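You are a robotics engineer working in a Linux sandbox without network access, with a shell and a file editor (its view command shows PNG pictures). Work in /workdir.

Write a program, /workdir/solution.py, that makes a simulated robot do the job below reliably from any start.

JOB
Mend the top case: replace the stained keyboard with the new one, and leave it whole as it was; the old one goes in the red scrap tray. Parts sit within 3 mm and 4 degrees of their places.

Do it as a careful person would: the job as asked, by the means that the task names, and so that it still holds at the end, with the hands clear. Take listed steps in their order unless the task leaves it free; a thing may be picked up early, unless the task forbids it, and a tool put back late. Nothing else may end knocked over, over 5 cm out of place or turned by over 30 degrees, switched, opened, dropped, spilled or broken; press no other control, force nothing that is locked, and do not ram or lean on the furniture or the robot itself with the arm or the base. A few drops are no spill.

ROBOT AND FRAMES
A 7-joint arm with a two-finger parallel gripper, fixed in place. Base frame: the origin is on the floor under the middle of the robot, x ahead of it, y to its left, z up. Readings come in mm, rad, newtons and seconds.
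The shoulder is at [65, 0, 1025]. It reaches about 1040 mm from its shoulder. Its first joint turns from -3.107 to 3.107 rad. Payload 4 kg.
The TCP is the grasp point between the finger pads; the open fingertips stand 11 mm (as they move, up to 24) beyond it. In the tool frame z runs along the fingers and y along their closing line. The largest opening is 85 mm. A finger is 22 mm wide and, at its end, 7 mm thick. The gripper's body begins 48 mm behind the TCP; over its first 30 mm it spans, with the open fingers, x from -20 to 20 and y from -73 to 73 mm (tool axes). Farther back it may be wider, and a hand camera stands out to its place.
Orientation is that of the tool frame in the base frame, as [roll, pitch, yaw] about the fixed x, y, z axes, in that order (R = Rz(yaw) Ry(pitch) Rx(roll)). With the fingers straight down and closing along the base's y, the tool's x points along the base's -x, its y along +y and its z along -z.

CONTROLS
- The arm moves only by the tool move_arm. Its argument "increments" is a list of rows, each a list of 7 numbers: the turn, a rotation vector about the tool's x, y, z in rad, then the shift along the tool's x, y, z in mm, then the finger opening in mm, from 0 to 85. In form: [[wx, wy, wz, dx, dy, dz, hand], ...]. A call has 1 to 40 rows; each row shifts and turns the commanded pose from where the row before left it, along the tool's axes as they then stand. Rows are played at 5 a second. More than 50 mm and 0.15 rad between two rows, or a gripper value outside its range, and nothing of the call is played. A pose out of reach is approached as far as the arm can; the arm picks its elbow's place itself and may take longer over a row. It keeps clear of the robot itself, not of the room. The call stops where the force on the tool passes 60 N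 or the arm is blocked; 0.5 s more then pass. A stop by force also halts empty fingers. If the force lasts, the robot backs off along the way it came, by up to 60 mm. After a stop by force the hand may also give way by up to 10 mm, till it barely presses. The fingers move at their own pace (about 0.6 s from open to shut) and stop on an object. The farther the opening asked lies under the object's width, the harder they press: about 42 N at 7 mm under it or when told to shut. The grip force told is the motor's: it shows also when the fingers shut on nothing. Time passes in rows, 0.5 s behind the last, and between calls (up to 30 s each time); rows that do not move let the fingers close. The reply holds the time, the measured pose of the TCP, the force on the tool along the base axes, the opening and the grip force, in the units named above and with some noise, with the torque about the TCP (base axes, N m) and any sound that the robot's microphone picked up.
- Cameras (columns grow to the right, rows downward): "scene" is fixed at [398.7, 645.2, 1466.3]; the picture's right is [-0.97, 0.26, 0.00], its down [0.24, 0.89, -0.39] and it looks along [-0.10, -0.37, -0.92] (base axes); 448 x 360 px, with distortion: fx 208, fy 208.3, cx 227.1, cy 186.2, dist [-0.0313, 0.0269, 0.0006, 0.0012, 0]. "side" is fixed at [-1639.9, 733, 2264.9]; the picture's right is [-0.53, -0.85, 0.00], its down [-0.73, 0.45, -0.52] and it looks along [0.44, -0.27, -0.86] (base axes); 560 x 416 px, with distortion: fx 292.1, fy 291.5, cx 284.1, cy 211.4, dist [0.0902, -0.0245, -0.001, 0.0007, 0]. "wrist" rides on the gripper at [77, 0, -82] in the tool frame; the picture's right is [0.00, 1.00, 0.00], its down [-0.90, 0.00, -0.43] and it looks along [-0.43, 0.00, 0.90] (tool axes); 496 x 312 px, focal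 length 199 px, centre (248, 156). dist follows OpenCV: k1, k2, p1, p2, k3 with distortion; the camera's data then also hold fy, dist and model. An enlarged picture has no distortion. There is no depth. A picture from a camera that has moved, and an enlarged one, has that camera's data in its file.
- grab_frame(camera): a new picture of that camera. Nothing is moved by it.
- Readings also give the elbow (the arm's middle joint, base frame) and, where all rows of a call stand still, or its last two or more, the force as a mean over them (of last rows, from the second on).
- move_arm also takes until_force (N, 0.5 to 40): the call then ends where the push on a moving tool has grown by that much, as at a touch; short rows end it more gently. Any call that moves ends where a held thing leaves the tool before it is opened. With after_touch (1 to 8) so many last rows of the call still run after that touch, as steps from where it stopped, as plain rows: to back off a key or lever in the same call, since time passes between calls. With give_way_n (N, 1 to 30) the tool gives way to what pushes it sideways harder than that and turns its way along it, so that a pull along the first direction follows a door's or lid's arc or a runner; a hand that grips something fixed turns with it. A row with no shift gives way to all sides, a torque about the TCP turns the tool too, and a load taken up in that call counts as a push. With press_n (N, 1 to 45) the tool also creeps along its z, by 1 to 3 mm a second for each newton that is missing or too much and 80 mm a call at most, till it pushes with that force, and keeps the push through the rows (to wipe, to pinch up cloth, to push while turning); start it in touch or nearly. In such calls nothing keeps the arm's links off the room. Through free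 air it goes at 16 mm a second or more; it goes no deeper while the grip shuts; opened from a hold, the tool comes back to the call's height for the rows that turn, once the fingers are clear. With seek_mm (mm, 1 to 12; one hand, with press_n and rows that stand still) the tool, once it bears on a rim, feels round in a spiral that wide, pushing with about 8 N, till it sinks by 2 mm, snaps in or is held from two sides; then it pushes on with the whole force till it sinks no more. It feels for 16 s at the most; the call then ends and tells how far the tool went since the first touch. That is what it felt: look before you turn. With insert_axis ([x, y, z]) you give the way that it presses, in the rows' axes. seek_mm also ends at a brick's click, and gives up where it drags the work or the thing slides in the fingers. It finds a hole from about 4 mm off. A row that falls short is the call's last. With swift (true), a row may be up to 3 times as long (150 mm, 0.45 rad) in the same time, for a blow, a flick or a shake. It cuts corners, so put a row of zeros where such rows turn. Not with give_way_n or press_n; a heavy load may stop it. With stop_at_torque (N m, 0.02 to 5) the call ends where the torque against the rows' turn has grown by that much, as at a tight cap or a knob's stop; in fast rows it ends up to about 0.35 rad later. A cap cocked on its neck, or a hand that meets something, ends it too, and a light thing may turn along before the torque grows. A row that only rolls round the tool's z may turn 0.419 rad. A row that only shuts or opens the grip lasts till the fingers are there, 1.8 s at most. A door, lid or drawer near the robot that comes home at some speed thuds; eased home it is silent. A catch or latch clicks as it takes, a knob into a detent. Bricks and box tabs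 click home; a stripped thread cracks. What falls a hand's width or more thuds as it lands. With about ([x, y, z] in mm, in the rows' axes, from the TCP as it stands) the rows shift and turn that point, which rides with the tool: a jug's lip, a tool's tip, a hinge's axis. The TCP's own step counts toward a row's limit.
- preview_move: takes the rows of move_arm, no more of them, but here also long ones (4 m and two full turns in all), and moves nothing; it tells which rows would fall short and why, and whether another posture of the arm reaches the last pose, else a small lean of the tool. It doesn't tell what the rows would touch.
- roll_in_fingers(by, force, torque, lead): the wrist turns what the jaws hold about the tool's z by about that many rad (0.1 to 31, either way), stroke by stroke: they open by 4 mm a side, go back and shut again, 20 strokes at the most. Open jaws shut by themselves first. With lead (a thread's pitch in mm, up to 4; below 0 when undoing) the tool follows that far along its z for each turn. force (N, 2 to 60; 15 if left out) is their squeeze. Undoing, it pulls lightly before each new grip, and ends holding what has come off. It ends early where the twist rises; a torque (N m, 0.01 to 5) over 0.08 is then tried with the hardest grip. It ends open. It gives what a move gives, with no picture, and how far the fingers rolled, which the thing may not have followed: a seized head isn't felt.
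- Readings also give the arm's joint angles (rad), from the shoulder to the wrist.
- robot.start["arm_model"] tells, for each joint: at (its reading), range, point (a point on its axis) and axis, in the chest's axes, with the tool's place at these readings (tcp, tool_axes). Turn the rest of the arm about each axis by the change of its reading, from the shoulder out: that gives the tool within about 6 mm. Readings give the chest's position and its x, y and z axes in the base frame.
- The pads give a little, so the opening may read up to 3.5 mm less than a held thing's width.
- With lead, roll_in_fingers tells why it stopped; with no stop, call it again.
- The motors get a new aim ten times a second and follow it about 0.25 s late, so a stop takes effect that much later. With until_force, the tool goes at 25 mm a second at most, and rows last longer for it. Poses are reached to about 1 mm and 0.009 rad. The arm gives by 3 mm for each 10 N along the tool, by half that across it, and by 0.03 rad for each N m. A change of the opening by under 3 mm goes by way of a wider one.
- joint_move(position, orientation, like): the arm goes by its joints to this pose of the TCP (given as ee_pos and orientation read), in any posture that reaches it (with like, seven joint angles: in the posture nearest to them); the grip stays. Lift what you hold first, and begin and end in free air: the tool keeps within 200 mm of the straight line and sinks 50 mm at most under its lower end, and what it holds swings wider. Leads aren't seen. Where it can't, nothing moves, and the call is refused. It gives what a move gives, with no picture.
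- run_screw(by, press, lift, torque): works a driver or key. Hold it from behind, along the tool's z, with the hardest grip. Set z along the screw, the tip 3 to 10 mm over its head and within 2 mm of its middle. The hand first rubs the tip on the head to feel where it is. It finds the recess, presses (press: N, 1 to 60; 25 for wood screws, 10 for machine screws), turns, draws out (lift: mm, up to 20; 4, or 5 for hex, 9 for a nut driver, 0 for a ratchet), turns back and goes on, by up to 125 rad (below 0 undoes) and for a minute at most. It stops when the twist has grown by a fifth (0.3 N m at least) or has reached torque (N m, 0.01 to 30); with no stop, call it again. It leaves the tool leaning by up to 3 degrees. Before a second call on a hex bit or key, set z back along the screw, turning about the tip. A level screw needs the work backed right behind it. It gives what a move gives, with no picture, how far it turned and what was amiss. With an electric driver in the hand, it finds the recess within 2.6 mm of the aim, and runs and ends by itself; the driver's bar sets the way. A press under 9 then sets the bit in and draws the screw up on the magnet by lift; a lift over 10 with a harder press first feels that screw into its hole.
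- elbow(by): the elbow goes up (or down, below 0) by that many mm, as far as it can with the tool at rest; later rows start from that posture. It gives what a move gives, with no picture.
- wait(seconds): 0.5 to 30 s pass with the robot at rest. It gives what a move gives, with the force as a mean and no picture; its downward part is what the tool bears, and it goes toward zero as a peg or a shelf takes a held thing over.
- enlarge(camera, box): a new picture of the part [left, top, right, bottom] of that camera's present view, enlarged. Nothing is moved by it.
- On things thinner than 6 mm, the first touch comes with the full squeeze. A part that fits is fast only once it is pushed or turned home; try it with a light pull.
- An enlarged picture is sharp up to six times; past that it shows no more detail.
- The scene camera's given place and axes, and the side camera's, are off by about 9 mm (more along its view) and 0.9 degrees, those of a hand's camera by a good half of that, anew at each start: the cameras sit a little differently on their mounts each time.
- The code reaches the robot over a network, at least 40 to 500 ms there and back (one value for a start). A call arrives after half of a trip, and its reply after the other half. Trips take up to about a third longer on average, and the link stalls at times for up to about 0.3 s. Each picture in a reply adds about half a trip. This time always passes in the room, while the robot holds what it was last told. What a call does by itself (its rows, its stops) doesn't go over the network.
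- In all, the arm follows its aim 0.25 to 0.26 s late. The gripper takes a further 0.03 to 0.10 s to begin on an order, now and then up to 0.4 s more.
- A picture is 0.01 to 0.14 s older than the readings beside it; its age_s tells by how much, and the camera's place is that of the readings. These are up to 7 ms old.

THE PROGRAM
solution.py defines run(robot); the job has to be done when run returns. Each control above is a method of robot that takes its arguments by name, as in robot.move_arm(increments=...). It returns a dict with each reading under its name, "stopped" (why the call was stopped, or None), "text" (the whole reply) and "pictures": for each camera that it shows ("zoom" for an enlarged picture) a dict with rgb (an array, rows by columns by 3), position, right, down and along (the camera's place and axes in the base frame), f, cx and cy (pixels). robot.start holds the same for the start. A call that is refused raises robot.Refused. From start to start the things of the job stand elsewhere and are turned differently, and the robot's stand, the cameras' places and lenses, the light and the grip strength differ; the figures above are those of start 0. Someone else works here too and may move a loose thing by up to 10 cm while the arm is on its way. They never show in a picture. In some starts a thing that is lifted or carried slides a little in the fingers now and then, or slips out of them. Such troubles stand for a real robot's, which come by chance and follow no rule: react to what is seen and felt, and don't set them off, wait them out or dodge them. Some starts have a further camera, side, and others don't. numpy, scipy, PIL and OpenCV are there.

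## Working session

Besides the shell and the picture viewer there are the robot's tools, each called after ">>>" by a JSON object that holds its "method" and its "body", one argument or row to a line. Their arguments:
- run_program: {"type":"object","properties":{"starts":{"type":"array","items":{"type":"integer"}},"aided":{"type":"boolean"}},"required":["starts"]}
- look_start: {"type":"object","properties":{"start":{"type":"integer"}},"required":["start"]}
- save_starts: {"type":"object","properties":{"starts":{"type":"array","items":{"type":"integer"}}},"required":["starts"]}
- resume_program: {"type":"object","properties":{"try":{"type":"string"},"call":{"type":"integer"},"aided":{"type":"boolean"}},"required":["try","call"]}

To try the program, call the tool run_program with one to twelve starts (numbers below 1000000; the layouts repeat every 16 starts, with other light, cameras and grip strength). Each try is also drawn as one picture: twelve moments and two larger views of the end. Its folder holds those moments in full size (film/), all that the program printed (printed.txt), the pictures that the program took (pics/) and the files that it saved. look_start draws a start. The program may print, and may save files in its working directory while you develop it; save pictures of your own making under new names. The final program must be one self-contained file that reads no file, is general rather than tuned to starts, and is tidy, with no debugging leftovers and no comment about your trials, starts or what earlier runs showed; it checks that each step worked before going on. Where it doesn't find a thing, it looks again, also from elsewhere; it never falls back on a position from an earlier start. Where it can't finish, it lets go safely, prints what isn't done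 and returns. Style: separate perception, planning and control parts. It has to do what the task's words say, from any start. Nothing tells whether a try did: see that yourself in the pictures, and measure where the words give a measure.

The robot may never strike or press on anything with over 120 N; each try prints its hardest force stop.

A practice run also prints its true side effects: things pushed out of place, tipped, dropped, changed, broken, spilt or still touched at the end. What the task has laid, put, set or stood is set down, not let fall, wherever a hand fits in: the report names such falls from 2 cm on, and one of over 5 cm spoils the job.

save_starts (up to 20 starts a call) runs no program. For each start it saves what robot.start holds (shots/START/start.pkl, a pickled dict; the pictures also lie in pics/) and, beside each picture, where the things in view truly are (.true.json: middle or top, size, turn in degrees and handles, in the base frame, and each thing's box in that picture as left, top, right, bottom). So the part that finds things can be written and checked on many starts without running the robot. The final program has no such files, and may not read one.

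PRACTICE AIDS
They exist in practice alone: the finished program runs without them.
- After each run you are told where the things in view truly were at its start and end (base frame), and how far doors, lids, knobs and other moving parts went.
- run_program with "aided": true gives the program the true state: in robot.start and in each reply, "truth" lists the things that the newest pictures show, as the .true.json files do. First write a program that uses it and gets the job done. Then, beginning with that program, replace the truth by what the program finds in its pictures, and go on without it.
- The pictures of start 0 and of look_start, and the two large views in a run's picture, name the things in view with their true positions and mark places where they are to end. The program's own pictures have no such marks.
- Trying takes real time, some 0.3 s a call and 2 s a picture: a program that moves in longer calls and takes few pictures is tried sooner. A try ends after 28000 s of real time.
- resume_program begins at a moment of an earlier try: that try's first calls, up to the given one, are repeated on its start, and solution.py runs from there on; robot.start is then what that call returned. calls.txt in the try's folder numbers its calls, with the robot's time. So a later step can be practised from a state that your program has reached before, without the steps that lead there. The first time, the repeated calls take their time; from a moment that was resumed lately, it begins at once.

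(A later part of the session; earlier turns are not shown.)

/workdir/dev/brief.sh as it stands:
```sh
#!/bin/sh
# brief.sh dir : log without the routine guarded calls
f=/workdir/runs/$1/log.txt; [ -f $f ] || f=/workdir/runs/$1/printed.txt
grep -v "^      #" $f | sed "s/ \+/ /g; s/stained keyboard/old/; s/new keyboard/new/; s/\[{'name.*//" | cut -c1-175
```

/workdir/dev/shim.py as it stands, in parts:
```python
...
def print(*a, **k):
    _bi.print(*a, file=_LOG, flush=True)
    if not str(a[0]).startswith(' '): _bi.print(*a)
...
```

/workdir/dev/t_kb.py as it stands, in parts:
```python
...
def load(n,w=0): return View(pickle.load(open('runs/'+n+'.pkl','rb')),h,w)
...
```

```bash
cd /workdir && for s in 5 6 7 8 9 10; do echo == $s; dev/brief.sh 017_start$s | grep -E "False|FAILED|SHORT|NOT SHOWN|slipped|identify|located (near|far)" ; done; dev/brief.sh 017_start10
```

```text
== 5
 v29 cap near left cap False 0.08 [-164. -44. 17.5] y90.00 rp[0. 0.] | true-est xy [-0. 0.4] yaw -0.0 tilt 0 z [762.0, 773.0]
== 6
 v29 cap near left cap False 0.17 [-164. -44. 17.5] y90.00 rp[0. 0.] | true-est xy [0.1 0.1] yaw 0.0 tilt 0 z [762.0, 773.0]
== 7
 v26 cap far left cap False 0.67 [-164. 44. 17.5] y90.00 rp[0. 0.] | true-est xy [-0.4 0.6] yaw -0.0 tilt 0 z [762.0, 773.0]
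 v29 cap near left cap False 0.33 [-164. -44. 17.5] y90.00 rp[0. 0.] | true-est xy [-0.2 0.9] yaw -0.0 tilt 0 z [762.0, 773.0]
== 8
 v30 cap near left cap False 0.33 [-164. -44. 17.5] y90.00 rp[0. 0.] | true-est xy [ 0.7 -0.3] yaw -0.2 tilt 0 z [762.0, 773.0]
== 9
 v26 cap far left cap False 0.67 [-164. 44. 17.5] y90.00 rp[0. 0.] | true-est xy [ 0.5 -0.1] yaw -0.1 tilt 0 z [762.0, 773.0]
 v29 cap near left cap False 0.50 [-164. -44. 17.5] y90.00 rp[0. 0.] | true-est xy [0.6 0.2] yaw -0.1 tilt 0 z [762.0, 773.0]
== 10
 v29 cap near left cap False 0.12 [-164. -44. 17.5] y90.00 rp[0. 0.] | true-est xy [0.2 0.7] yaw -0.1 tilt 0 z [762.0, 773.0]
 seated new False
 holder 0.60 [341.1 425.3 750. ] y134.00 rp[0. 0.]
 holder 0.32 [359.1 413.3 750. ] y134.00 rp[0. 0.]
 holder 0.48 [355.69 410.19 750. ] y134.00 rp[0. 0.]
 cal [377.92 434.69 749.18] y-44.91 rp[0. 0.] sup 0.96 corr [ 2.14 -1.25 -1.16] [-2.48 -2.08 -2.07] | true-est xy [0.1 0.3] yaw -0.1 tilt 0 z [758.0, 770.0]
 cal [377.98 434.75 749.8 ] y-44.90 rp[0. 0.] sup 0.87 corr [ 2.22 -1.14 -1.41] [-2.5 -2.16 -2.27] | true-est xy [0. 0.3] yaw -0.1 tilt 0 z [758.0, 770.0]
 v20 cap near right cap True 0.96 [163.96 -44.41 15.9 ] y90.00 rp[0. 0.] | true-est xy [0.2 0.4] yaw -0.1 tilt 0 z [760.0, 771.0]
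 v21 cap near right cap True 0.96 [107.7 -82.63 8.5 ] y90.00 rp[0. 0.] | true-est xy [0.1 0.8] yaw -0.1 tilt 0 z [753.0, 764.0]
 v23 cap far right cap True 0.96 [164.1 43.48 15.9 ] y90.00 rp[0. 0.] | true-est xy [0.1 0.3] yaw -0.1 tilt 0 z [760.0, 771.0]
 v24 cap far right cap True 1.00 [145.82 -81.05 8.5 ] y90.00 rp[0. 0.] | true-est xy [-0.1 0.6] yaw -0.1 tilt 0 z [753.0, 764.0]
 v26 cap far left cap True 0.71 [-163.96 44.16 17.5 ] y90.00 rp[0. 0.] | true-est xy [-0. 0.2] yaw -0.1 tilt 0 z [762.0, 773.0]
 v27 cap far left cap True 0.96 [-145.38 -81.57 8.5 ] y90.00 rp[0. 0.] | true-est xy [0.6 0.4] yaw -0.1 tilt 0 z [753.0, 764.0]
 v29 cap near left cap False 0.12 [-164. -44. 17.5] y90.00 rp[0. 0.] | true-est xy [0.2 0.7] yaw -0.1 tilt 0 z [762.0, 773.0]
 v30 cap near left cap True 0.96 [-107.88 -80.85 8.5 ] y90.00 rp[0. 0.] | true-est xy [0.5 0.4] yaw -0.1 tilt 0 z [753.0, 764.0]
 grasp (array([ 0., -0., -1.]), array([1., 0., 0.]), '[ 104. -123. 4.5] y180.00 rp[0. 0.]')
 v31 pick bracket True [-153. 0. 11.1] y90.00 rp[0. 0.]
 v32 gauge bracket True sup 1.00 handle [-0.53 -0.14 25.52] x [1000. -1. 1.] y [ -1. -1000. 0.] | true-est xy [0.8 0.5] yaw -0.3 tilt 0 z [781.0, 792.0]
 v33 gauge bracket True sup 1.00 handle [-0.55 -0.16 25.54] x [1000. -2. 1.] y [ -2. -1000. 0.] | true-est xy [ 0.8 -0.1] yaw -0.3 tilt 0 z [781.0, 793.0]
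 v34 gauge bracket True sup 0.88 handle [-0.94 -0.04 25.55] x [1000. -2. 2.] y [ -2. -1000. 0.] | true-est xy [-1. 1.3] yaw 0.1 tilt 0 z [782.0, 794.0]
 lower bracket -0.86 [ 0.5 0.52 -0.86] y-0.18 rp[-0.11 0.09]
 v35 recognise 0.98 [ 102.33 -124.14 3.43] y179.85 rp[1.55 0.59]
 located bracket [ 102.33 -124.14 3.43] y179.85 rp[1.55 0.59] | true-est xy [0.2 0.4] yaw 0.0 tilt 0 z [753.0, 764.0]
 grasp (array([ 0., 0., -1.]), array([-1., 0., 0.]), '[ 0. -224. -8.5] y-0.00 rp[0. 0.]')
 v36 plain True [ 0. -211. -8.5] y-0.00 rp[0. 0.]
 grasp (array([ 0., 0., -1.]), array([-1., 0., 0.]), '[ 0. -224. -8.5] y-0.00 rp[0. 0.]')
 v36 pick plate True [-0. 0. 9.6] y-0.00 rp[0. 0.]
 v37 gauge plate True sup 0.90 handle [-1.67 -0.32 25.46] x [-1000. -0. 2.] y [ -0. 1000. 0.] | true-est xy [-0.3 1.1] yaw 0.1 tilt 0 z [782.0, 794.0]
 v38 gauge plate True sup 0.93 handle [-1.62 -0.3 25.44] x [-1000. -1. 2.] y [ -1. 1000. 0.] | true-est xy [-0.1 0.7] yaw -0.4 tilt 0 z [782.0, 793.0]
 v39 gauge plate True sup 0.93 handle [-1.18 -0.11 24.54] x [-1000. 2. -13.] y [ 2. 1000. -0.] | true-est xy [0. 0.4] yaw 0.0 tilt 0 z [781.0, 795.0]
 lower plate 0.01 [0.72 0.58 0.01] y-0.12 rp[ 0.11 -0.34]
 v40 recognise 0.94 [ -1.22 -223.34 -9.65] y0.11 rp[ 0.19 -0.89]
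 located plate [ -1.22 -223.34 -9.65] y0.11 rp[ 0.19 -0.89] | true-est xy [ 1.5 -0.4] yaw -0.2 tilt 0 z [740.0, 751.0]
 v42 recognise 1.00 [-326.83 -47.04 -4.72] y96.20 rp[-0.01 0.03]
 v43 recognise 1.00 [-326.79 -46.62 -4.95] y96.19 rp[0.01 0.03]
 located new [-326.79 -46.62 -4.95] y96.19 rp[0.01 0.03] | true-est xy [0.4 0.6] yaw -0.3 tilt 0 z [740.0, 761.0]
 v44 tray ('1.00', '[337.66 -24.31 13.45] y91.70 rp[-0. 0.]') 
 v45 tray ('1.00', '[337.59 -24.05 13.36] y91.73 rp[ 0. -0.]') 
 grasp (array([ 0., 0., -1.]), array([-1., 0., 0.]), '[337.59 -24.05 -1.24] y-88.27 rp[-0. 0.]')
 v45 pick old True [-0. 0. 8.5] y-0.00 rp[0. 0.]
 v46 gauge old True sup 1.00 handle [ 0.15 0.06 25.45] x [-1000. -0. 3.] y [ -0. 1000. -2.] | true-est xy [-0.6 0.4] yaw -0.3 tilt 0 z [781.0, 802.0]
 v47 gauge old True sup 1.00 handle [ 0.18 -0.01 25.4 ] x [-1000. 0. 6.] y [ 0. 1000. -3.] | true-est xy [-0.4 0.2] yaw -0.3 tilt 0 z [781.0, 803.0]
 v48 gauge old True sup 1.00 handle [ 0.2 -0.05 25.36] x [-1000. 0. 7.] y [ 0. 1000. -4.] | true-est xy [-0.1 0.4] yaw 0.2 tilt 1 z [779.0, 803.0]
 v49 gauge old True sup 1.00 handle [ 0.21 -0.25 31.61] x [-1000. 3. 5.] y [ 3. 1000. 11.] | true-est xy [0.5 0.5] yaw -0.4 tilt 1 z [774.0, 798.0]
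 v50 gauge old True sup 1.00 handle [ 0.21 -0.23 31.6 ] x [-1000. 3. 4.] y [ 3. 1000. 11.] | true-est xy [0.9 0.1] yaw -0.4 tilt 0 z [781.0, 805.0]
 v51 gauge old True sup 1.00 handle [ 0.2 -0.23 31.58] x [-1000. 3. 4.] y [ 3. 1000. 12.] | true-est xy [0.2 0.1] yaw 0.3 tilt 1 z [780.0, 804.0]
 lower old 0.47 [-0.51 0.68 0.47] y0.01 rp[0.32 0.12]
 v52 tray ('1.00', '[337.65 -24.14 13.46] y91.73 rp[0. 0.]') 
 v53 recognise 1.00 [338.22 -23.32 -0.63] y-88.35 rp[-0.02 -0.13]
 located old [338.22 -23.32 -0.63] y-88.35 rp[-0.02 -0.13] | true-est xy [-0.1 0.5] yaw 0.3 tilt 0 z [744.0, 765.0]
 v55 recognise 1.00 [-326.94 -46.73 -4.93] y96.19 rp[-0.07 0.01]
 located new [-326.94 -46.73 -4.93] y96.19 rp[-0.07 0.01] | true-est xy [0.6 0.6] yaw -0.3 tilt 0 z [740.0, 761.0]
 grasp (array([ 0., -0., -1.]), array([1., 0., 0.]), '[-0. 0. 8.4] y-0.00 rp[0. 0.]')
 v56 pick new True [-326.8 -46.88 -4.82] y96.25 rp[-0.05 -0.03]
 v57 gauge new True sup 1.00 handle [-0.22 0.06 25.47] x [1000. -1. -2.] y [ -1. -1000. -2.] | true-est xy [0.8 0.5] yaw -0.4 tilt 0 z [781.0, 803.0]
 v58 gauge new True sup 1.00 handle [-0.2 0.08 25.46] x [1000. -1. -3.] y [ -1. -1000. -3.] | true-est xy [0.7 0.9] yaw -0.2 tilt 0 z [781.0, 803.0]
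 v59 gauge new True sup 1.00 handle [-0.2 0.08 25.45] x [1000. -1. -3.] y [ -1. -1000. -3.] | true-est xy [0.5 0.1] yaw -0.2 tilt 0 z [781.0, 803.0]
 v60 gauge new True sup 1.00 handle [-0.19 0.18 30.14] x [1000. -1. -3.] y [ -1. -1000. 5.] | true-est xy [ 0.4 -0.5] yaw -0.2 tilt 1 z [776.0, 800.0]
 v61 gauge new True sup 1.00 handle [-0.18 0.17 30.12] x [1000. -1. -3.] y [ -1. -1000. 6.] | true-est xy [0.9 0. ] yaw -0.3 tilt 0 z [780.0, 803.0]
 lower new -0.06 [ 0.34 1.07 -0.06] y0.18 rp[ 0.16 -0.06]
 seated new False
 v62 recognise 1.00 [1.29 1.11 8.11] y0.13 rp[-0.1 -0.02]
 located new [1.29 1.11 8.11] y0.13 rp[-0.1 -0.02] | true-est xy [-0.7 0.4] yaw -0.2 tilt 0 z [753.0, 774.0]
 grasp (array([ 0., 0., -1.]), array([-1., 0., 0.]), '[-0. 0. 8.4] y-0.00 rp[0. 0.]')
 v63 pick new True [1.43 0.98 8.17] y0.10 rp[-0.08 0.03]
 v64 gauge new True sup 1.00 handle [ 0.12 -0.02 25.45] x [-1000. 1. 2.] y [ 1. 1000. -1.] | true-est xy [-0.8 1. ] yaw -0.2 tilt 0 z [782.0, 804.0]
 v65 gauge new True sup 1.00 handle [ 0.13 -0.04 25.41] x [-1000. 2. 4.] y [ 2. 1000. -2.] | true-est xy [-0.6 0.4] yaw -0.2 tilt 1 z [780.0, 804.0]
 lower new -0.67 [ 0.19 -0.35 -0.67] y0.11 rp[0.11 0.22]
 v66 recognise 1.00 [-0.36 -0.74 8.13] y0.13 rp[-0.14 0.03]
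 located new [-0.36 -0.74 8.13] y0.13 rp[-0.14 0.03] | true-est xy [-0.2 0.5] yaw -0.2 tilt 0 z [753.0, 774.0]
 seated new True
 v68 recognise 0.90 [ -0.86 -223.01 -10.48] y-0.04 rp[-1.86 -1.07]
 located plate [ -0.86 -223.01 -10.48] y-0.04 rp[-1.86 -1.07] | true-est xy [ 1. -0.4] yaw -0.1 tilt 0 z [740.0, 751.0]
 grasp (array([ 0., 0., -1.]), array([-1., 0., 0.]), '[-0. 0. 9.9] y-0.00 rp[0. 0.]')
 v69 pick plate True [ 1.63 -223.94 -7.4 ] y-0.59 rp[-1.86 -1.05]
 v70 gauge plate True sup 0.87 handle [ 1.67 0.16 25.73] x [-1000. -1. 11.] y [ -1. 1000. -17.] | true-est xy [0. 0.] yaw 0.4 tilt 0 z [781.0, 793.0]
 v71 gauge plate True sup 0.89 handle [ 1.55 0.12 25.7 ] x [-1000. -1. 11.] y [ -2. 1000. -17.] | true-est xy [-0.4 0.7] yaw -0.0 tilt 1 z [779.0, 795.0]
 v72 gauge plate True sup 0.95 handle [ 1.69 0.2 25.68] x [-1000. -0. 12.] y [ -0. 1000. -19.] | true-est xy [-0. 0.2] yaw -0.1 tilt 1 z [777.0, 795.0]
 lower plate -0.28 [ 0.04 -0.39 -0.28] y-0.13 rp[ 0.17 -0.38]
 v73 recognise 0.97 [ 0.3 -0.55 9.46] y0.01 rp[0.37 0.15]
 located plate [ 0.3 -0.55 9.46] y0.01 rp[0.37 0.15] | true-est xy [-0.8 0.9] yaw -0.1 tilt 0 z [758.0, 770.0]
 seated plate True
 v74 recognise 0.98 [ 102.11 -123.59 3. ] y179.74 rp[2.53 1.52]
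 located bracket [ 102.11 -123.59 3. ] y179.74 rp[2.53 1.52] | true-est xy [-0.1 -0.1] yaw 0.2 tilt 0 z [753.0, 764.0]
 grasp (array([ 0., -0., -1.]), array([1., 0., 0.]), '[-153. 0. 11.4] y90.00 rp[0. 0.]')
 v75 pick bracket True [ 103.64 -123.7 4.15] y-179.89 rp[2.55 1.49]
 v76 gauge bracket True sup 0.93 handle [ 0.24 0.16 25.52] x [1000. -1. 0.] y [ -1. -1000. 0.] | true-est xy [-0.9 1.5] yaw -0.3 tilt 0 z [780.0, 792.0]
 v77 gauge bracket True sup 0.93 handle [ 0.12 0.17 25.53] x [1000. -3. 1.] y [ -3. -1000. 0.] | true-est xy [-1.4 0.6] yaw -0.4 tilt 2 z [780.0, 795.0]
 v78 gauge bracket True sup 0.96 handle [ 0.55 0.08 25.56] x [1000. -4. 1.] y [ -4. -1000. 1.] | true-est xy [0.9 0.8] yaw -0.3 tilt 2 z [780.0, 796.0]
 lower bracket -0.96 [-0.78 -0.7 -0.96] y0.09 rp[ 0.69 -0.57]
 v79 recognise 0.96 [-152.3 -0.15 9.92] y89.95 rp[4.24 1.03]
 located bracket [-152.3 -0.15 9.92] y89.95 rp[4.24 1.03] | true-est xy [ 0. -0.1] yaw -0.0 tilt 0 z [760.0, 771.0]
 seated bracket True
 v81 cap near left cap True 0.96 [-107.92 -80.82 8.5 ] y90.00 rp[0. 0.] | true-est xy [0.5 0.3] yaw -0.1 tilt 0 z [753.0, 764.0]
 v82 cap far left cap True 0.96 [-145.11 -81.6 8.5 ] y90.00 rp[0. 0.] | true-est xy [0.4 0.6] yaw -0.1 tilt 0 z [753.0, 764.0]
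 v83 cap far right cap True 1.00 [145.87 -81.42 8.5 ] y90.00 rp[0. 0.] | true-est xy [0.2 0.9] yaw -0.1 tilt 0 z [753.0, 764.0]
 v84 cap near right cap True 0.96 [107.58 -81.99 8.5 ] y90.00 rp[0. 0.] | true-est xy [0.7 0.3] yaw -0.1 tilt 0 z [753.0, 764.0]
 v85 tray ('1.00', '[337.62 -24.52 13.24] y91.80 rp[0. 0.01]') 
 v86 recognise 1.00 [338.17 -23.08 -0.67] y-88.37 rp[ 0.05 -0.09]
 located old [338.17 -23.08 -0.67] y-88.37 rp[ 0.05 -0.09] | true-est xy [-0.2 0.3] yaw 0.3 tilt 0 z [744.0, 765.0]
The keyboard is replaced.
END clock 658.6 calls 432 views 87 cpu 20
```

```bash
cd /workdir && for d in runs/015_* runs/017_*; do echo == $d; f=$d/log.txt; [ -f $f ] || f=$d/printed.txt; grep -E "gauge" $f | sed "s/ \+/ /g" | awk '{match($0,/handle \[[^]]*\]/); s=substr($0,RSTART+8,RLENGTH-9); split(s,a," "); if (a[3]>27||a[3]<24) print $1,$3,$4,s}' | head -8; grep -iE "slip|thud|left the" $f | cut -c1-200; done; grep -n "^      #" runs/017_start10/log.txt | sed "s/ \+/ /g" | cut -c1-170 | sed -n '1,22p;78,130p'
```

```text
== runs/015_start0
== runs/015_start1
== runs/015_start2
== runs/015_start3
v26 bracket True -0.64 0.09 23.94
v27 bracket True -0.65 0.15 23.93
v28 bracket True -0.57 0.17 23.63
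v29 bracket True -0.67 0.23 23.92
v72 bracket True -0.22 0.08 23.95
v73 bracket True -0.31 0.1 23.72
== runs/015_start4
v24 bracket True -1.62 -0.24 27.29
v25 bracket True -1.65 -0.29 27.5 
      #144 t213 {} tip [ 0.6  23.69 32.7 ] F [-0.3, -0.8, 0.6] w 0.0 stopped in row 1: the held thing left the tool; the commande 
The plate has slipped out of the fingers.
== runs/015_start5
== runs/017_start10
v49 stained keyboard  0.21 -0.25 31.61
v50 stained keyboard  0.21 -0.23 31.6 
v51 stained keyboard  0.2 -0.23 31.58
v60 new keyboard -0.19 0.18 30.14
v61 new keyboard -0.18 0.17 30.12
== runs/017_start5
== runs/017_start6
== runs/017_start7
== runs/017_start8
v38 plate True -1.03 -0.83 31.51
v39 plate True -1.03 -0.89 31.49
v40 plate True -0.88 -0.91 31.48
== runs/017_start9
5: #30 t41 {'until_force': 3.0} tip [-79.13 -9.99 10.52] F [-0.6, 0.0, 0.9] w 0.0 stopped in row 9: the force on the tool changed by as much a 
6: #31 t43 {'press_n': 3.0} tip [-79.13 -9.99 10.52] F [-0.67, -0.95, 3.03] w 0.0 
9: #37 t52 {'until_force': 4} tip [163.51 -44.41 11.9 ] F [-0.7, 0.1, 0.0] w 28.1 
10: #39 t55 {'until_force': 35} tip [164. -44.57 26.3 ] F [-0.5, 0.0, 0.3] w 12.5 ['heard: pop']
11: #44 t63 {'until_force': 3} tip [107.58 -82.07 5.2 ] F [0.7, -0.5, 0.1] w 12.5 stopped in row 11: the force on the tool changed by as much 
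14: #54 t75 {'until_force': 4} tip [163.38 42.71 12.3 ] F [0.1, -0.6, 0.5] w 28.1 
15: #58 t80 {'until_force': 35} tip [163.31 43.53 26.6 ] F [1.1, -0.3, 0.2] w 12.5 ['heard: pop']
16: #63 t88 {'until_force': 3} tip [145.84 -80.74 5.4 ] F [0.1, -0.3, 0.8] w 12.5 stopped in row 11: the force on the tool changed by as much 
19: #73 t100 {'until_force': 4} tip [-165.1 43.26 15.1 ] F [0.5, 0.7, 0.7] w 28.0 
20: #76 t104 {'until_force': 35} tip [-164.18 44.04 28.8 ] F [0.6, 0.5, -0.8] w 12.4 ['heard: pop']
21: #81 t113 {'until_force': 3} tip [-145.4 -81.81 5.2 ] F [0.4, 0.0, 0.0] w 12.4 stopped in row 11: the force on the tool changed by as much 
24: #92 t126 {'until_force': 4} tip [-163.54 -43.05 12.9 ] F [0.2, 0.5, 0.1] w 28.0 
25: #96 t131 {'until_force': 35} tip [-162.82 -44.47 27.9 ] F [0.0, 0.0, 0.2] w 12.5 ['heard: pop']
26: #100 t138 {'until_force': 3} tip [-108.17 -80.58 5.5 ] F [0.2, 0.4, 2.0] w 12.5 stopped in row 11: the force on the tool changed by as much 
29: #113 t152 {'until_force': 4} tip [-146.15 0.31 17.8 ] F [0.0, 0.0, 0.1] w 28.0 
30: #114 t155 {'until_force': 3.0} tip [-145.73 0.45 11.3 ] F [-0.5, 0.4, 0.4] w 28.0 stopped in row 8: the force on the tool changed by as much a 
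31: #115 t156 {'press_n': 3.0} tip [-145.77 0.59 11.1 ] F [-0.18, -0.88, 3.38] w 28.0 
32: #120 t162 {'until_force': 15} tip [-145.59 -0.4 24.5 ] F [-0.5, 0.1, -0.1] w 11.9 
33: #121 t163 {'until_force': 15} tip [-145.94 0.1 33.4 ] F [-0.2, -0.8, -0.5] w 11.9 
38: #127 t173 {'until_force': 4} tip [ 103.38 -116.76 18.2 ] F [0.2, 0.2, -0.3] w 11.9 
39: #129 t176 {'until_force': 4} tip [ 102.58 -116.48 5.2 ] F [-0.4, 0.4, 0.1] w 11.9 stopped in row 9: the force on the tool changed by as much a 
46: #139 t198 {'until_force': 4} tip [-0.24 24.01 16.7 ] F [-0.2, 0.4, 0.1] w 28.1 
170: #362 t559 {'until_force': 3} tip [-163.94 -43.05 14.1 ] F [-0.6, -0.2, 0.6] w 12.4 stopped in row 11: the force on the tool changed by as much 
171: #363 t561 {'press_n': 20} tip [-164.06 -43.55 12.7 ] F [-2.03, -6.45, 16.97] w 12.4 ['heard: snap']
172: #364 t563 {'press_n': 3} tip [-164.06 -43.55 12.7 ] F [-0.47, -1.76, 5.83] w 12.4 
174: #376 t575 {'until_force': 4} tip [-145.23 -82.73 4.8 ] F [-0.5, -1.1, -0.2] w 28.5 
175: #381 t581 {'until_force': 35} tip [-144.94 -80.47 20.1 ] F [0.4, 0.6, -0.2] w 12.4 
176: #386 t590 {'until_force': 3} tip [-163.81 45. 14.5 ] F [-0.8, 0.2, 0.5] w 12.0 stopped in row 10: the force on the tool changed by as much 
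177: #387 t592 {'press_n': 20} tip [-164.19 44.84 13.4 ] F [-2.5, -6.69, 16.75] w 12.0 ['heard: snap']
178: #388 t593 {'press_n': 3} tip [-164.12 44.86 13.3 ] F [-1.0, -2.17, 6.66] w 12.0 
180: #397 t605 {'until_force': 4} tip [146.6 -80.75 4.5 ] F [0.2, 0.2, 0.2] w 27.7 
181: #400 t609 {'until_force': 35} tip [145.53 -81.73 19.3 ] F [-0.1, 1.1, 0.1] w 12.4 
182: #404 t617 {'until_force': 3} tip [164.13 43.82 12.9 ] F [-0.4, 0.5, 0.3] w 11.7 stopped in row 12: the force on the tool changed by as much 
183: #405 t619 {'press_n': 20} tip [164.09 43.63 11.4 ] F [-5.12, -3.91, 16.69] w 11.7 ['heard: snap']
184: #406 t620 {'press_n': 3} tip [164.06 43.74 11.4 ] F [-1.84, -0.99, 6.26] w 11.7 
186: #414 t630 {'until_force': 4} tip [108.76 -82.45 5.2 ] F [0.1, -0.1, -0.2] w 28.3 
187: #417 t634 {'until_force': 35} tip [107. -82.18 19.4 ] F [-0.2, -0.5, -0.9] w 12.4 
188: #421 t640 {'until_force': 3} tip [164.13 -43.79 13.1 ] F [-0.4, -1.4, 1.0] w 12.4 stopped in row 10: the force on the tool changed by as much 
189: #422 t642 {'press_n': 20} tip [163.96 -44.22 11.9 ] F [-6.14, -3.53, 17.47] w 12.4 ['heard: snap']
190: #423 t644 {'press_n': 3} tip [163.96 -44.22 11.9 ] F [-3.06, -0.97, 5.84] w 12.4 
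```

View /workdir/runs/017_start10/film.png

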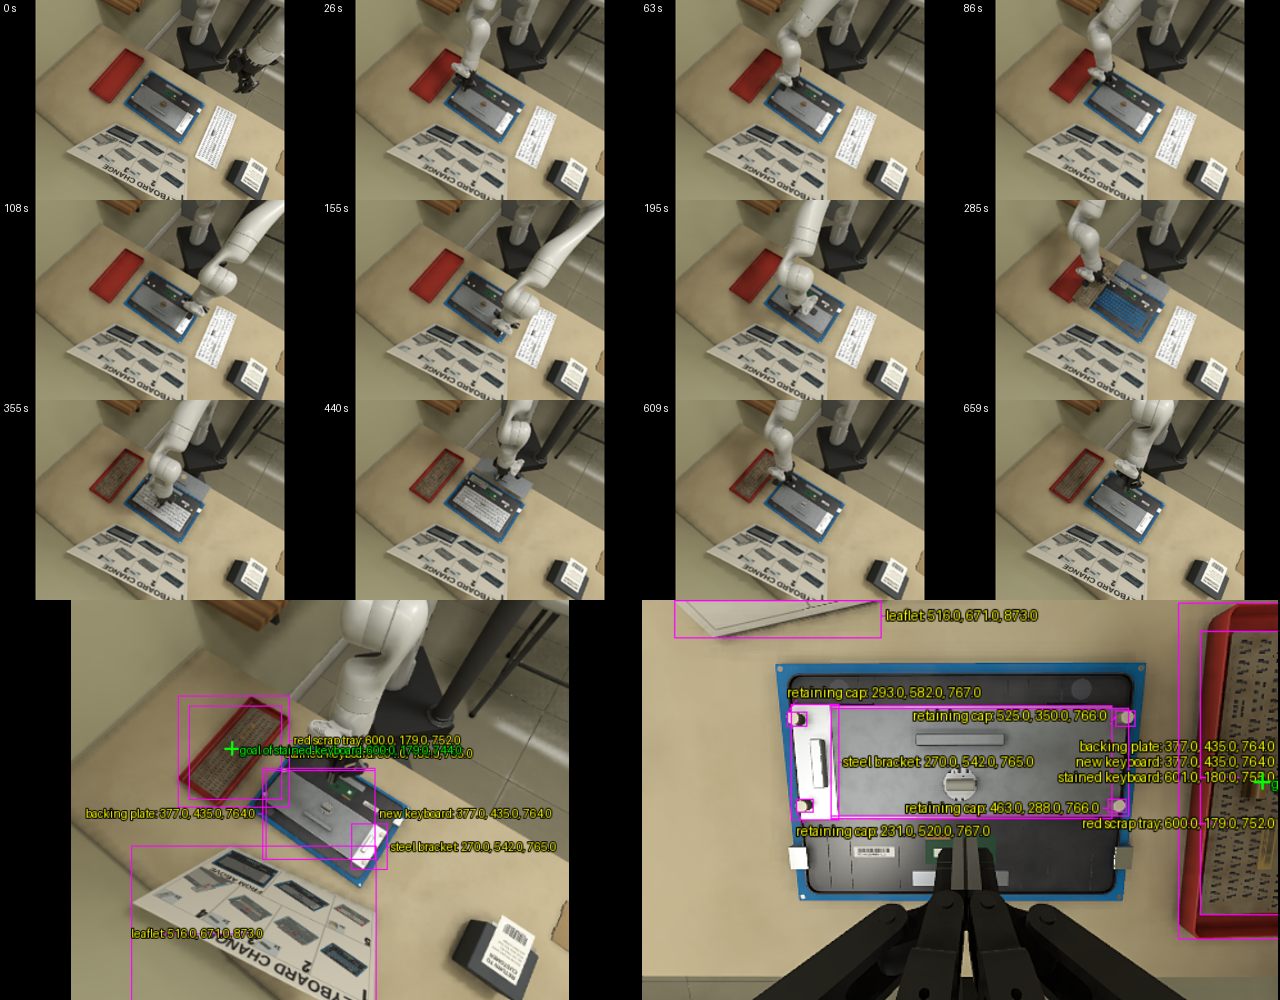

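```bash
cd /workdir && head -5 runs/016_start3/calls.txt | cut -c1-300; ls runs/016_start3 | head; grep -n "TIP" -A40 runs/016_start3/log.txt | sed "s/ \+/ /g" | cut -c1-260; python3 - <<'E'
import pickle
s=pickle.load(open('/workdir/shots/3/start.pkl','rb')); print(s['arm_model']); print(s['joint angles'], s['elbow'])
E
```

```text
1 9.2 s move_arm
2 10.7 s move_arm
3 11.2 s grab_frame
4 13.4 s move_arm
5 13.9 s grab_frame
calls.txt
film
film.png
log.txt
pics
printed.txt
solution.py
v001.pkl
v002.pkl
v003.pkl
85:TIP
86- v72 cap near left cap True 0.81 [-73.08 -88.13 9.77] y-180.00 rp[0. 0.] | true-est xy [ 0.3 -0. ] yaw -0.1 tilt 0 z [753.0, 764.0]
87- #242 t427 {'until_force': 4} tip [-72.9 -88.32 9.46] F [-0.5, 0.5, 0.4] w 27.8 
88- #244 t431 {'until_force': 35} tip [-73.85 -88.99 22.95] F [-1.0, 0.0, -0.1] w 12.4 
89- #246 t440 {'until_force': 3} tip [-72.9 -86.96 11.37] F [0.6, 0.4, 0.6] w 12.4 stopped in row 12: the force on the tool changed by as much 
90- v74 identify 0.62 lying down [ -22.66 -101.7 -9.21] y89.90 rp[0. 0.] | true-est xy [16.8 48.4] yaw 0.0 tilt 87 z [751.0, 767.0]
91- v75 identify 0.46 lying down [ -25.65 -102.28 -1.27] y178.07 rp[0. 0.] | true-est xy [17.4 45.4] yaw 1.9 tilt 87 z [751.0, 767.0]
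92- v76 identify 1.00 lying down [-70.76 -85.42 13.57] y1.22 rp[0. 0.] | true-est xy [0.6 0.3] yaw -1.3 tilt 87 z [751.0, 767.0]
93- v77 identify 0.68 lying down [-70.79 -85.29 9.76] y1.10 rp[0. 0.] | true-est xy [0.4 0.3] yaw -1.2 tilt 87 z [751.0, 767.0]
94- located near left cap lying down [-70.79 -85.29 9.76] y1.10 rp[0. 0.] | true-est xy [0.4 0.3] yaw -1.2 tilt 87 z [751.0, 767.0]
95- v78 cap near left cap True 0.83 [-71.31 -85.37 9.76] y-178.31 rp[0. 0.] | true-est xy [ 0.5 -0.3] yaw -1.8 tilt 87 z [751.0, 767.0]
96- #270 t486 {'until_force': 4} tip [-71.49 -89.21 12.01] F [-0.2, 0.8, -1.4] w 28.0 
97- #276 t493 {} tip [-71.84 -87.99 15.39] F [-0.69, 0.87, 3.1] w 0.1 stopped in row 2: the held thing left the tool; the commande 
98- take FAILED near left cap
99- v80 identify 0.42 lying down [ -24.03 -101.52 -4.15] y88.02 rp[0. 0.] | true-est xy [25.6 45. ] yaw 13.9 tilt 87 z [751.0, 767.0]
100- v81 identify 1.00 lying down [-68.97 -76.2 13.08] y5.39 rp[0. 0.] | true-est xy [0.3 0.1] yaw 6.5 tilt 87 z [751.0, 767.0]
101- v82 identify 0.67 lying down [-68.83 -76.02 10. ] y4.79 rp[0. 0.] | true-est xy [0.2 0.2] yaw 7.1 tilt 87 z [751.0, 767.0]
102- located near left cap lying down [-68.83 -76.02 10. ] y4.79 rp[0. 0.] | true-est xy [0.2 0.2] yaw 7.1 tilt 87 z [751.0, 767.0]
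103- MOVE FELL SHORT (np.float64(6.6289306304063755), np.float64(0.10673141378162707)) [-77.03 -76.71 67.54] y-175.21 rp[177.25 0. ] [-0.304, 1.499, -1.738, 1.913, -1.707, -2.049, 3.063] None
104- MOVE FELL SHORT (np.float64(8.305460474107212), np.float64(0.0988272612911101)) [-77.03 -76.71 63.42] y-175.21 rp[177.25 0. ] [-0.302, 1.499, -1.737, 1.916, -1.705, -2.047, 3.065] None
105- v83 cap near left cap True 0.79 [-69.5 -76.22 10. ] y-174.50 rp[0. 0.] | true-est xy [ 0.4 -0.5] yaw 6.4 tilt 87 z [751.0, 767.0]
106- #298 t533 {'until_force': 4} tip [-71.99 -86.15 22.94] F [0.7, 0.8, -0.3] w 28.1 
107- take FAILED near left cap
108- v85 identify 0.35 lying down [ -23.1 -102.28 -3.14] y85.11 rp[0. 0.] | true-est xy [26.4 46. ] yaw 16.8 tilt 87 z [751.0, 767.0]
109- v86 identify 1.00 lying down [-68.92 -76.08 13.82] y5.04 rp[0. 0.] | true-est xy [0.2 0.1] yaw 6.9 tilt 87 z [751.0, 767.0]
110- v87 identify 0.58 lying down [-68.87 -76.06 9.97] y4.63 rp[0. 0.] | true-est xy [0.2 0.2] yaw 7.3 tilt 87 z [751.0, 767.0]
111- located near left cap lying down [-68.87 -76.06 9.97] y4.63 rp[0. 0.] | true-est xy [0.2 0.2] yaw 7.3 tilt 87 z [751.0, 767.0]
112- MOVE FELL SHORT (np.float64(5.619267453959848), np.float64(0.11130632920412904)) [-77.08 -76.72 67.54] y-175.37 rp[177.25 0. ] [-0.307, 1.506, -1.742, 1.909, -1.702, -2.051, 3.061] None
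113- MOVE FELL SHORT (np.float64(7.320602921841208), np.float64(0.09680652418850774)) [-77.08 -76.72 63.38] y-175.37 rp[177.25 0. ] [-0.307, 1.506, -1.744, 1.927, -1.696, -2.044, 3.063] None
114- v88 cap near left cap True 0.83 [-69.34 -76.19 9.97] y-174.28 rp[0. 0.] | true-est xy [ 0.3 -0.3] yaw 6.2 tilt 87 z [751.0, 767.0]
115- #325 t578 {'until_force': 4} tip [-71.56 -86.2 23.02] F [0.6, 0.1, 0.7] w 28.1 
116- take FAILED near left cap
117- v90 identify 0.38 lying down [ -21.49 -103.25 -12.2 ] y92.96 rp[0. 0.] | true-est xy [27.3 47.6] yaw 9.0 tilt 87 z [751.0, 767.0]
118- v91 identify 1.00 lying down [-68.73 -76.15 13.69] y4.98 rp[0. 0.] | true-est xy [0.3 0.3] yaw 6.9 tilt 87 z [751.0, 767.0]
119- v92 identify 0.56 lying down [-68.84 -76.1 9.77] y4.48 rp[0. 0.] | true-est xy [0.2 0.2] yaw 7.4 tilt 87 z [751.0, 767.0]
120- located near left cap lying down [-68.84 -76.1 9.77] y4.48 rp[0. 0.] | true-est xy [0.2 0.2] yaw 7.4 tilt 87 z [751.0, 767.0]
121- MOVE FELL SHORT (np.float64(6.214077925945306), np.float64(0.10120795564947059)) [-77.04 -76.75 67.54] y-175.52 rp[177.25 0. ] [-0.307, 1.499, -1.744, 1.916, -1.705, -2.046, 3.065] None
122- MOVE FELL SHORT (np.float64(8.746005674232686), np.float64(0.09110085341431155)) [-77.04 -76.75 63.19] y-175.52 rp[177.25 0. ] [-0.3, 1.497, -1.737, 1.923, -1.703, -2.046, 3.06] None
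123- v93 cap near left cap True 0.79 [-69.14 -76.12 9.77] y-174.21 rp[0. 0.] | true-est xy [ 0.3 -0.1] yaw 6.1 tilt 87 z [751.0, 767.0]
124- #352 t624 {'until_force': 4} tip [-71.04 -85.58 23.92] F [1.0, -0.2, -0.4] w 28.0 
125- take FAILED near left cap
{'at': [-0.74508, 0.30683, 0.04869, 1.5975, -0.01553, 1.23761, -2.34502], 'range': [[-3.05433, 3.05433], [-2.19911, 2.19911], [-3.05433, 3.05433], [0.03491, 2.53073], [-3.05433, 3.05433], [-2.04204, 2.04204], [-3.05433, 3.05433]], 'point': [[60.0, 0.0, -128.4], [56.4, -3.9, 0.0], [98.7, -51.7, 200.6], [150.0, -90.3, 401.0], [292.2, -226.7, 332.8], [362.4, -298.1, 298.1], [362.5, -298.0, 130.7]], 'axis': [[0.0, 0.0, 1.0], [0.6781, 0.735, 0.0], [-0.222, 0.2048, -0.9533], [0.7113, 0.7027, -0.0147], [-0.6607, 0.6757, 0.327], [0.715, 0.6992, 0.0], [0.0001, 0.0, 1.0]], 'slides': [False, False, False, False, False, False, False], 'tcp': [362.5, -298.0, -11.4], 'tool_axes': [[-1.0, -0.0001, 0.0001], [-0.0001, 1.0, 0.0], [-0.0001, 0.0, -1.0]]}
[-0.745, 0.307, 0.049, 1.597, -0.016, 1.237, -2.346] [151.9, -88.0, 1428.6]
```

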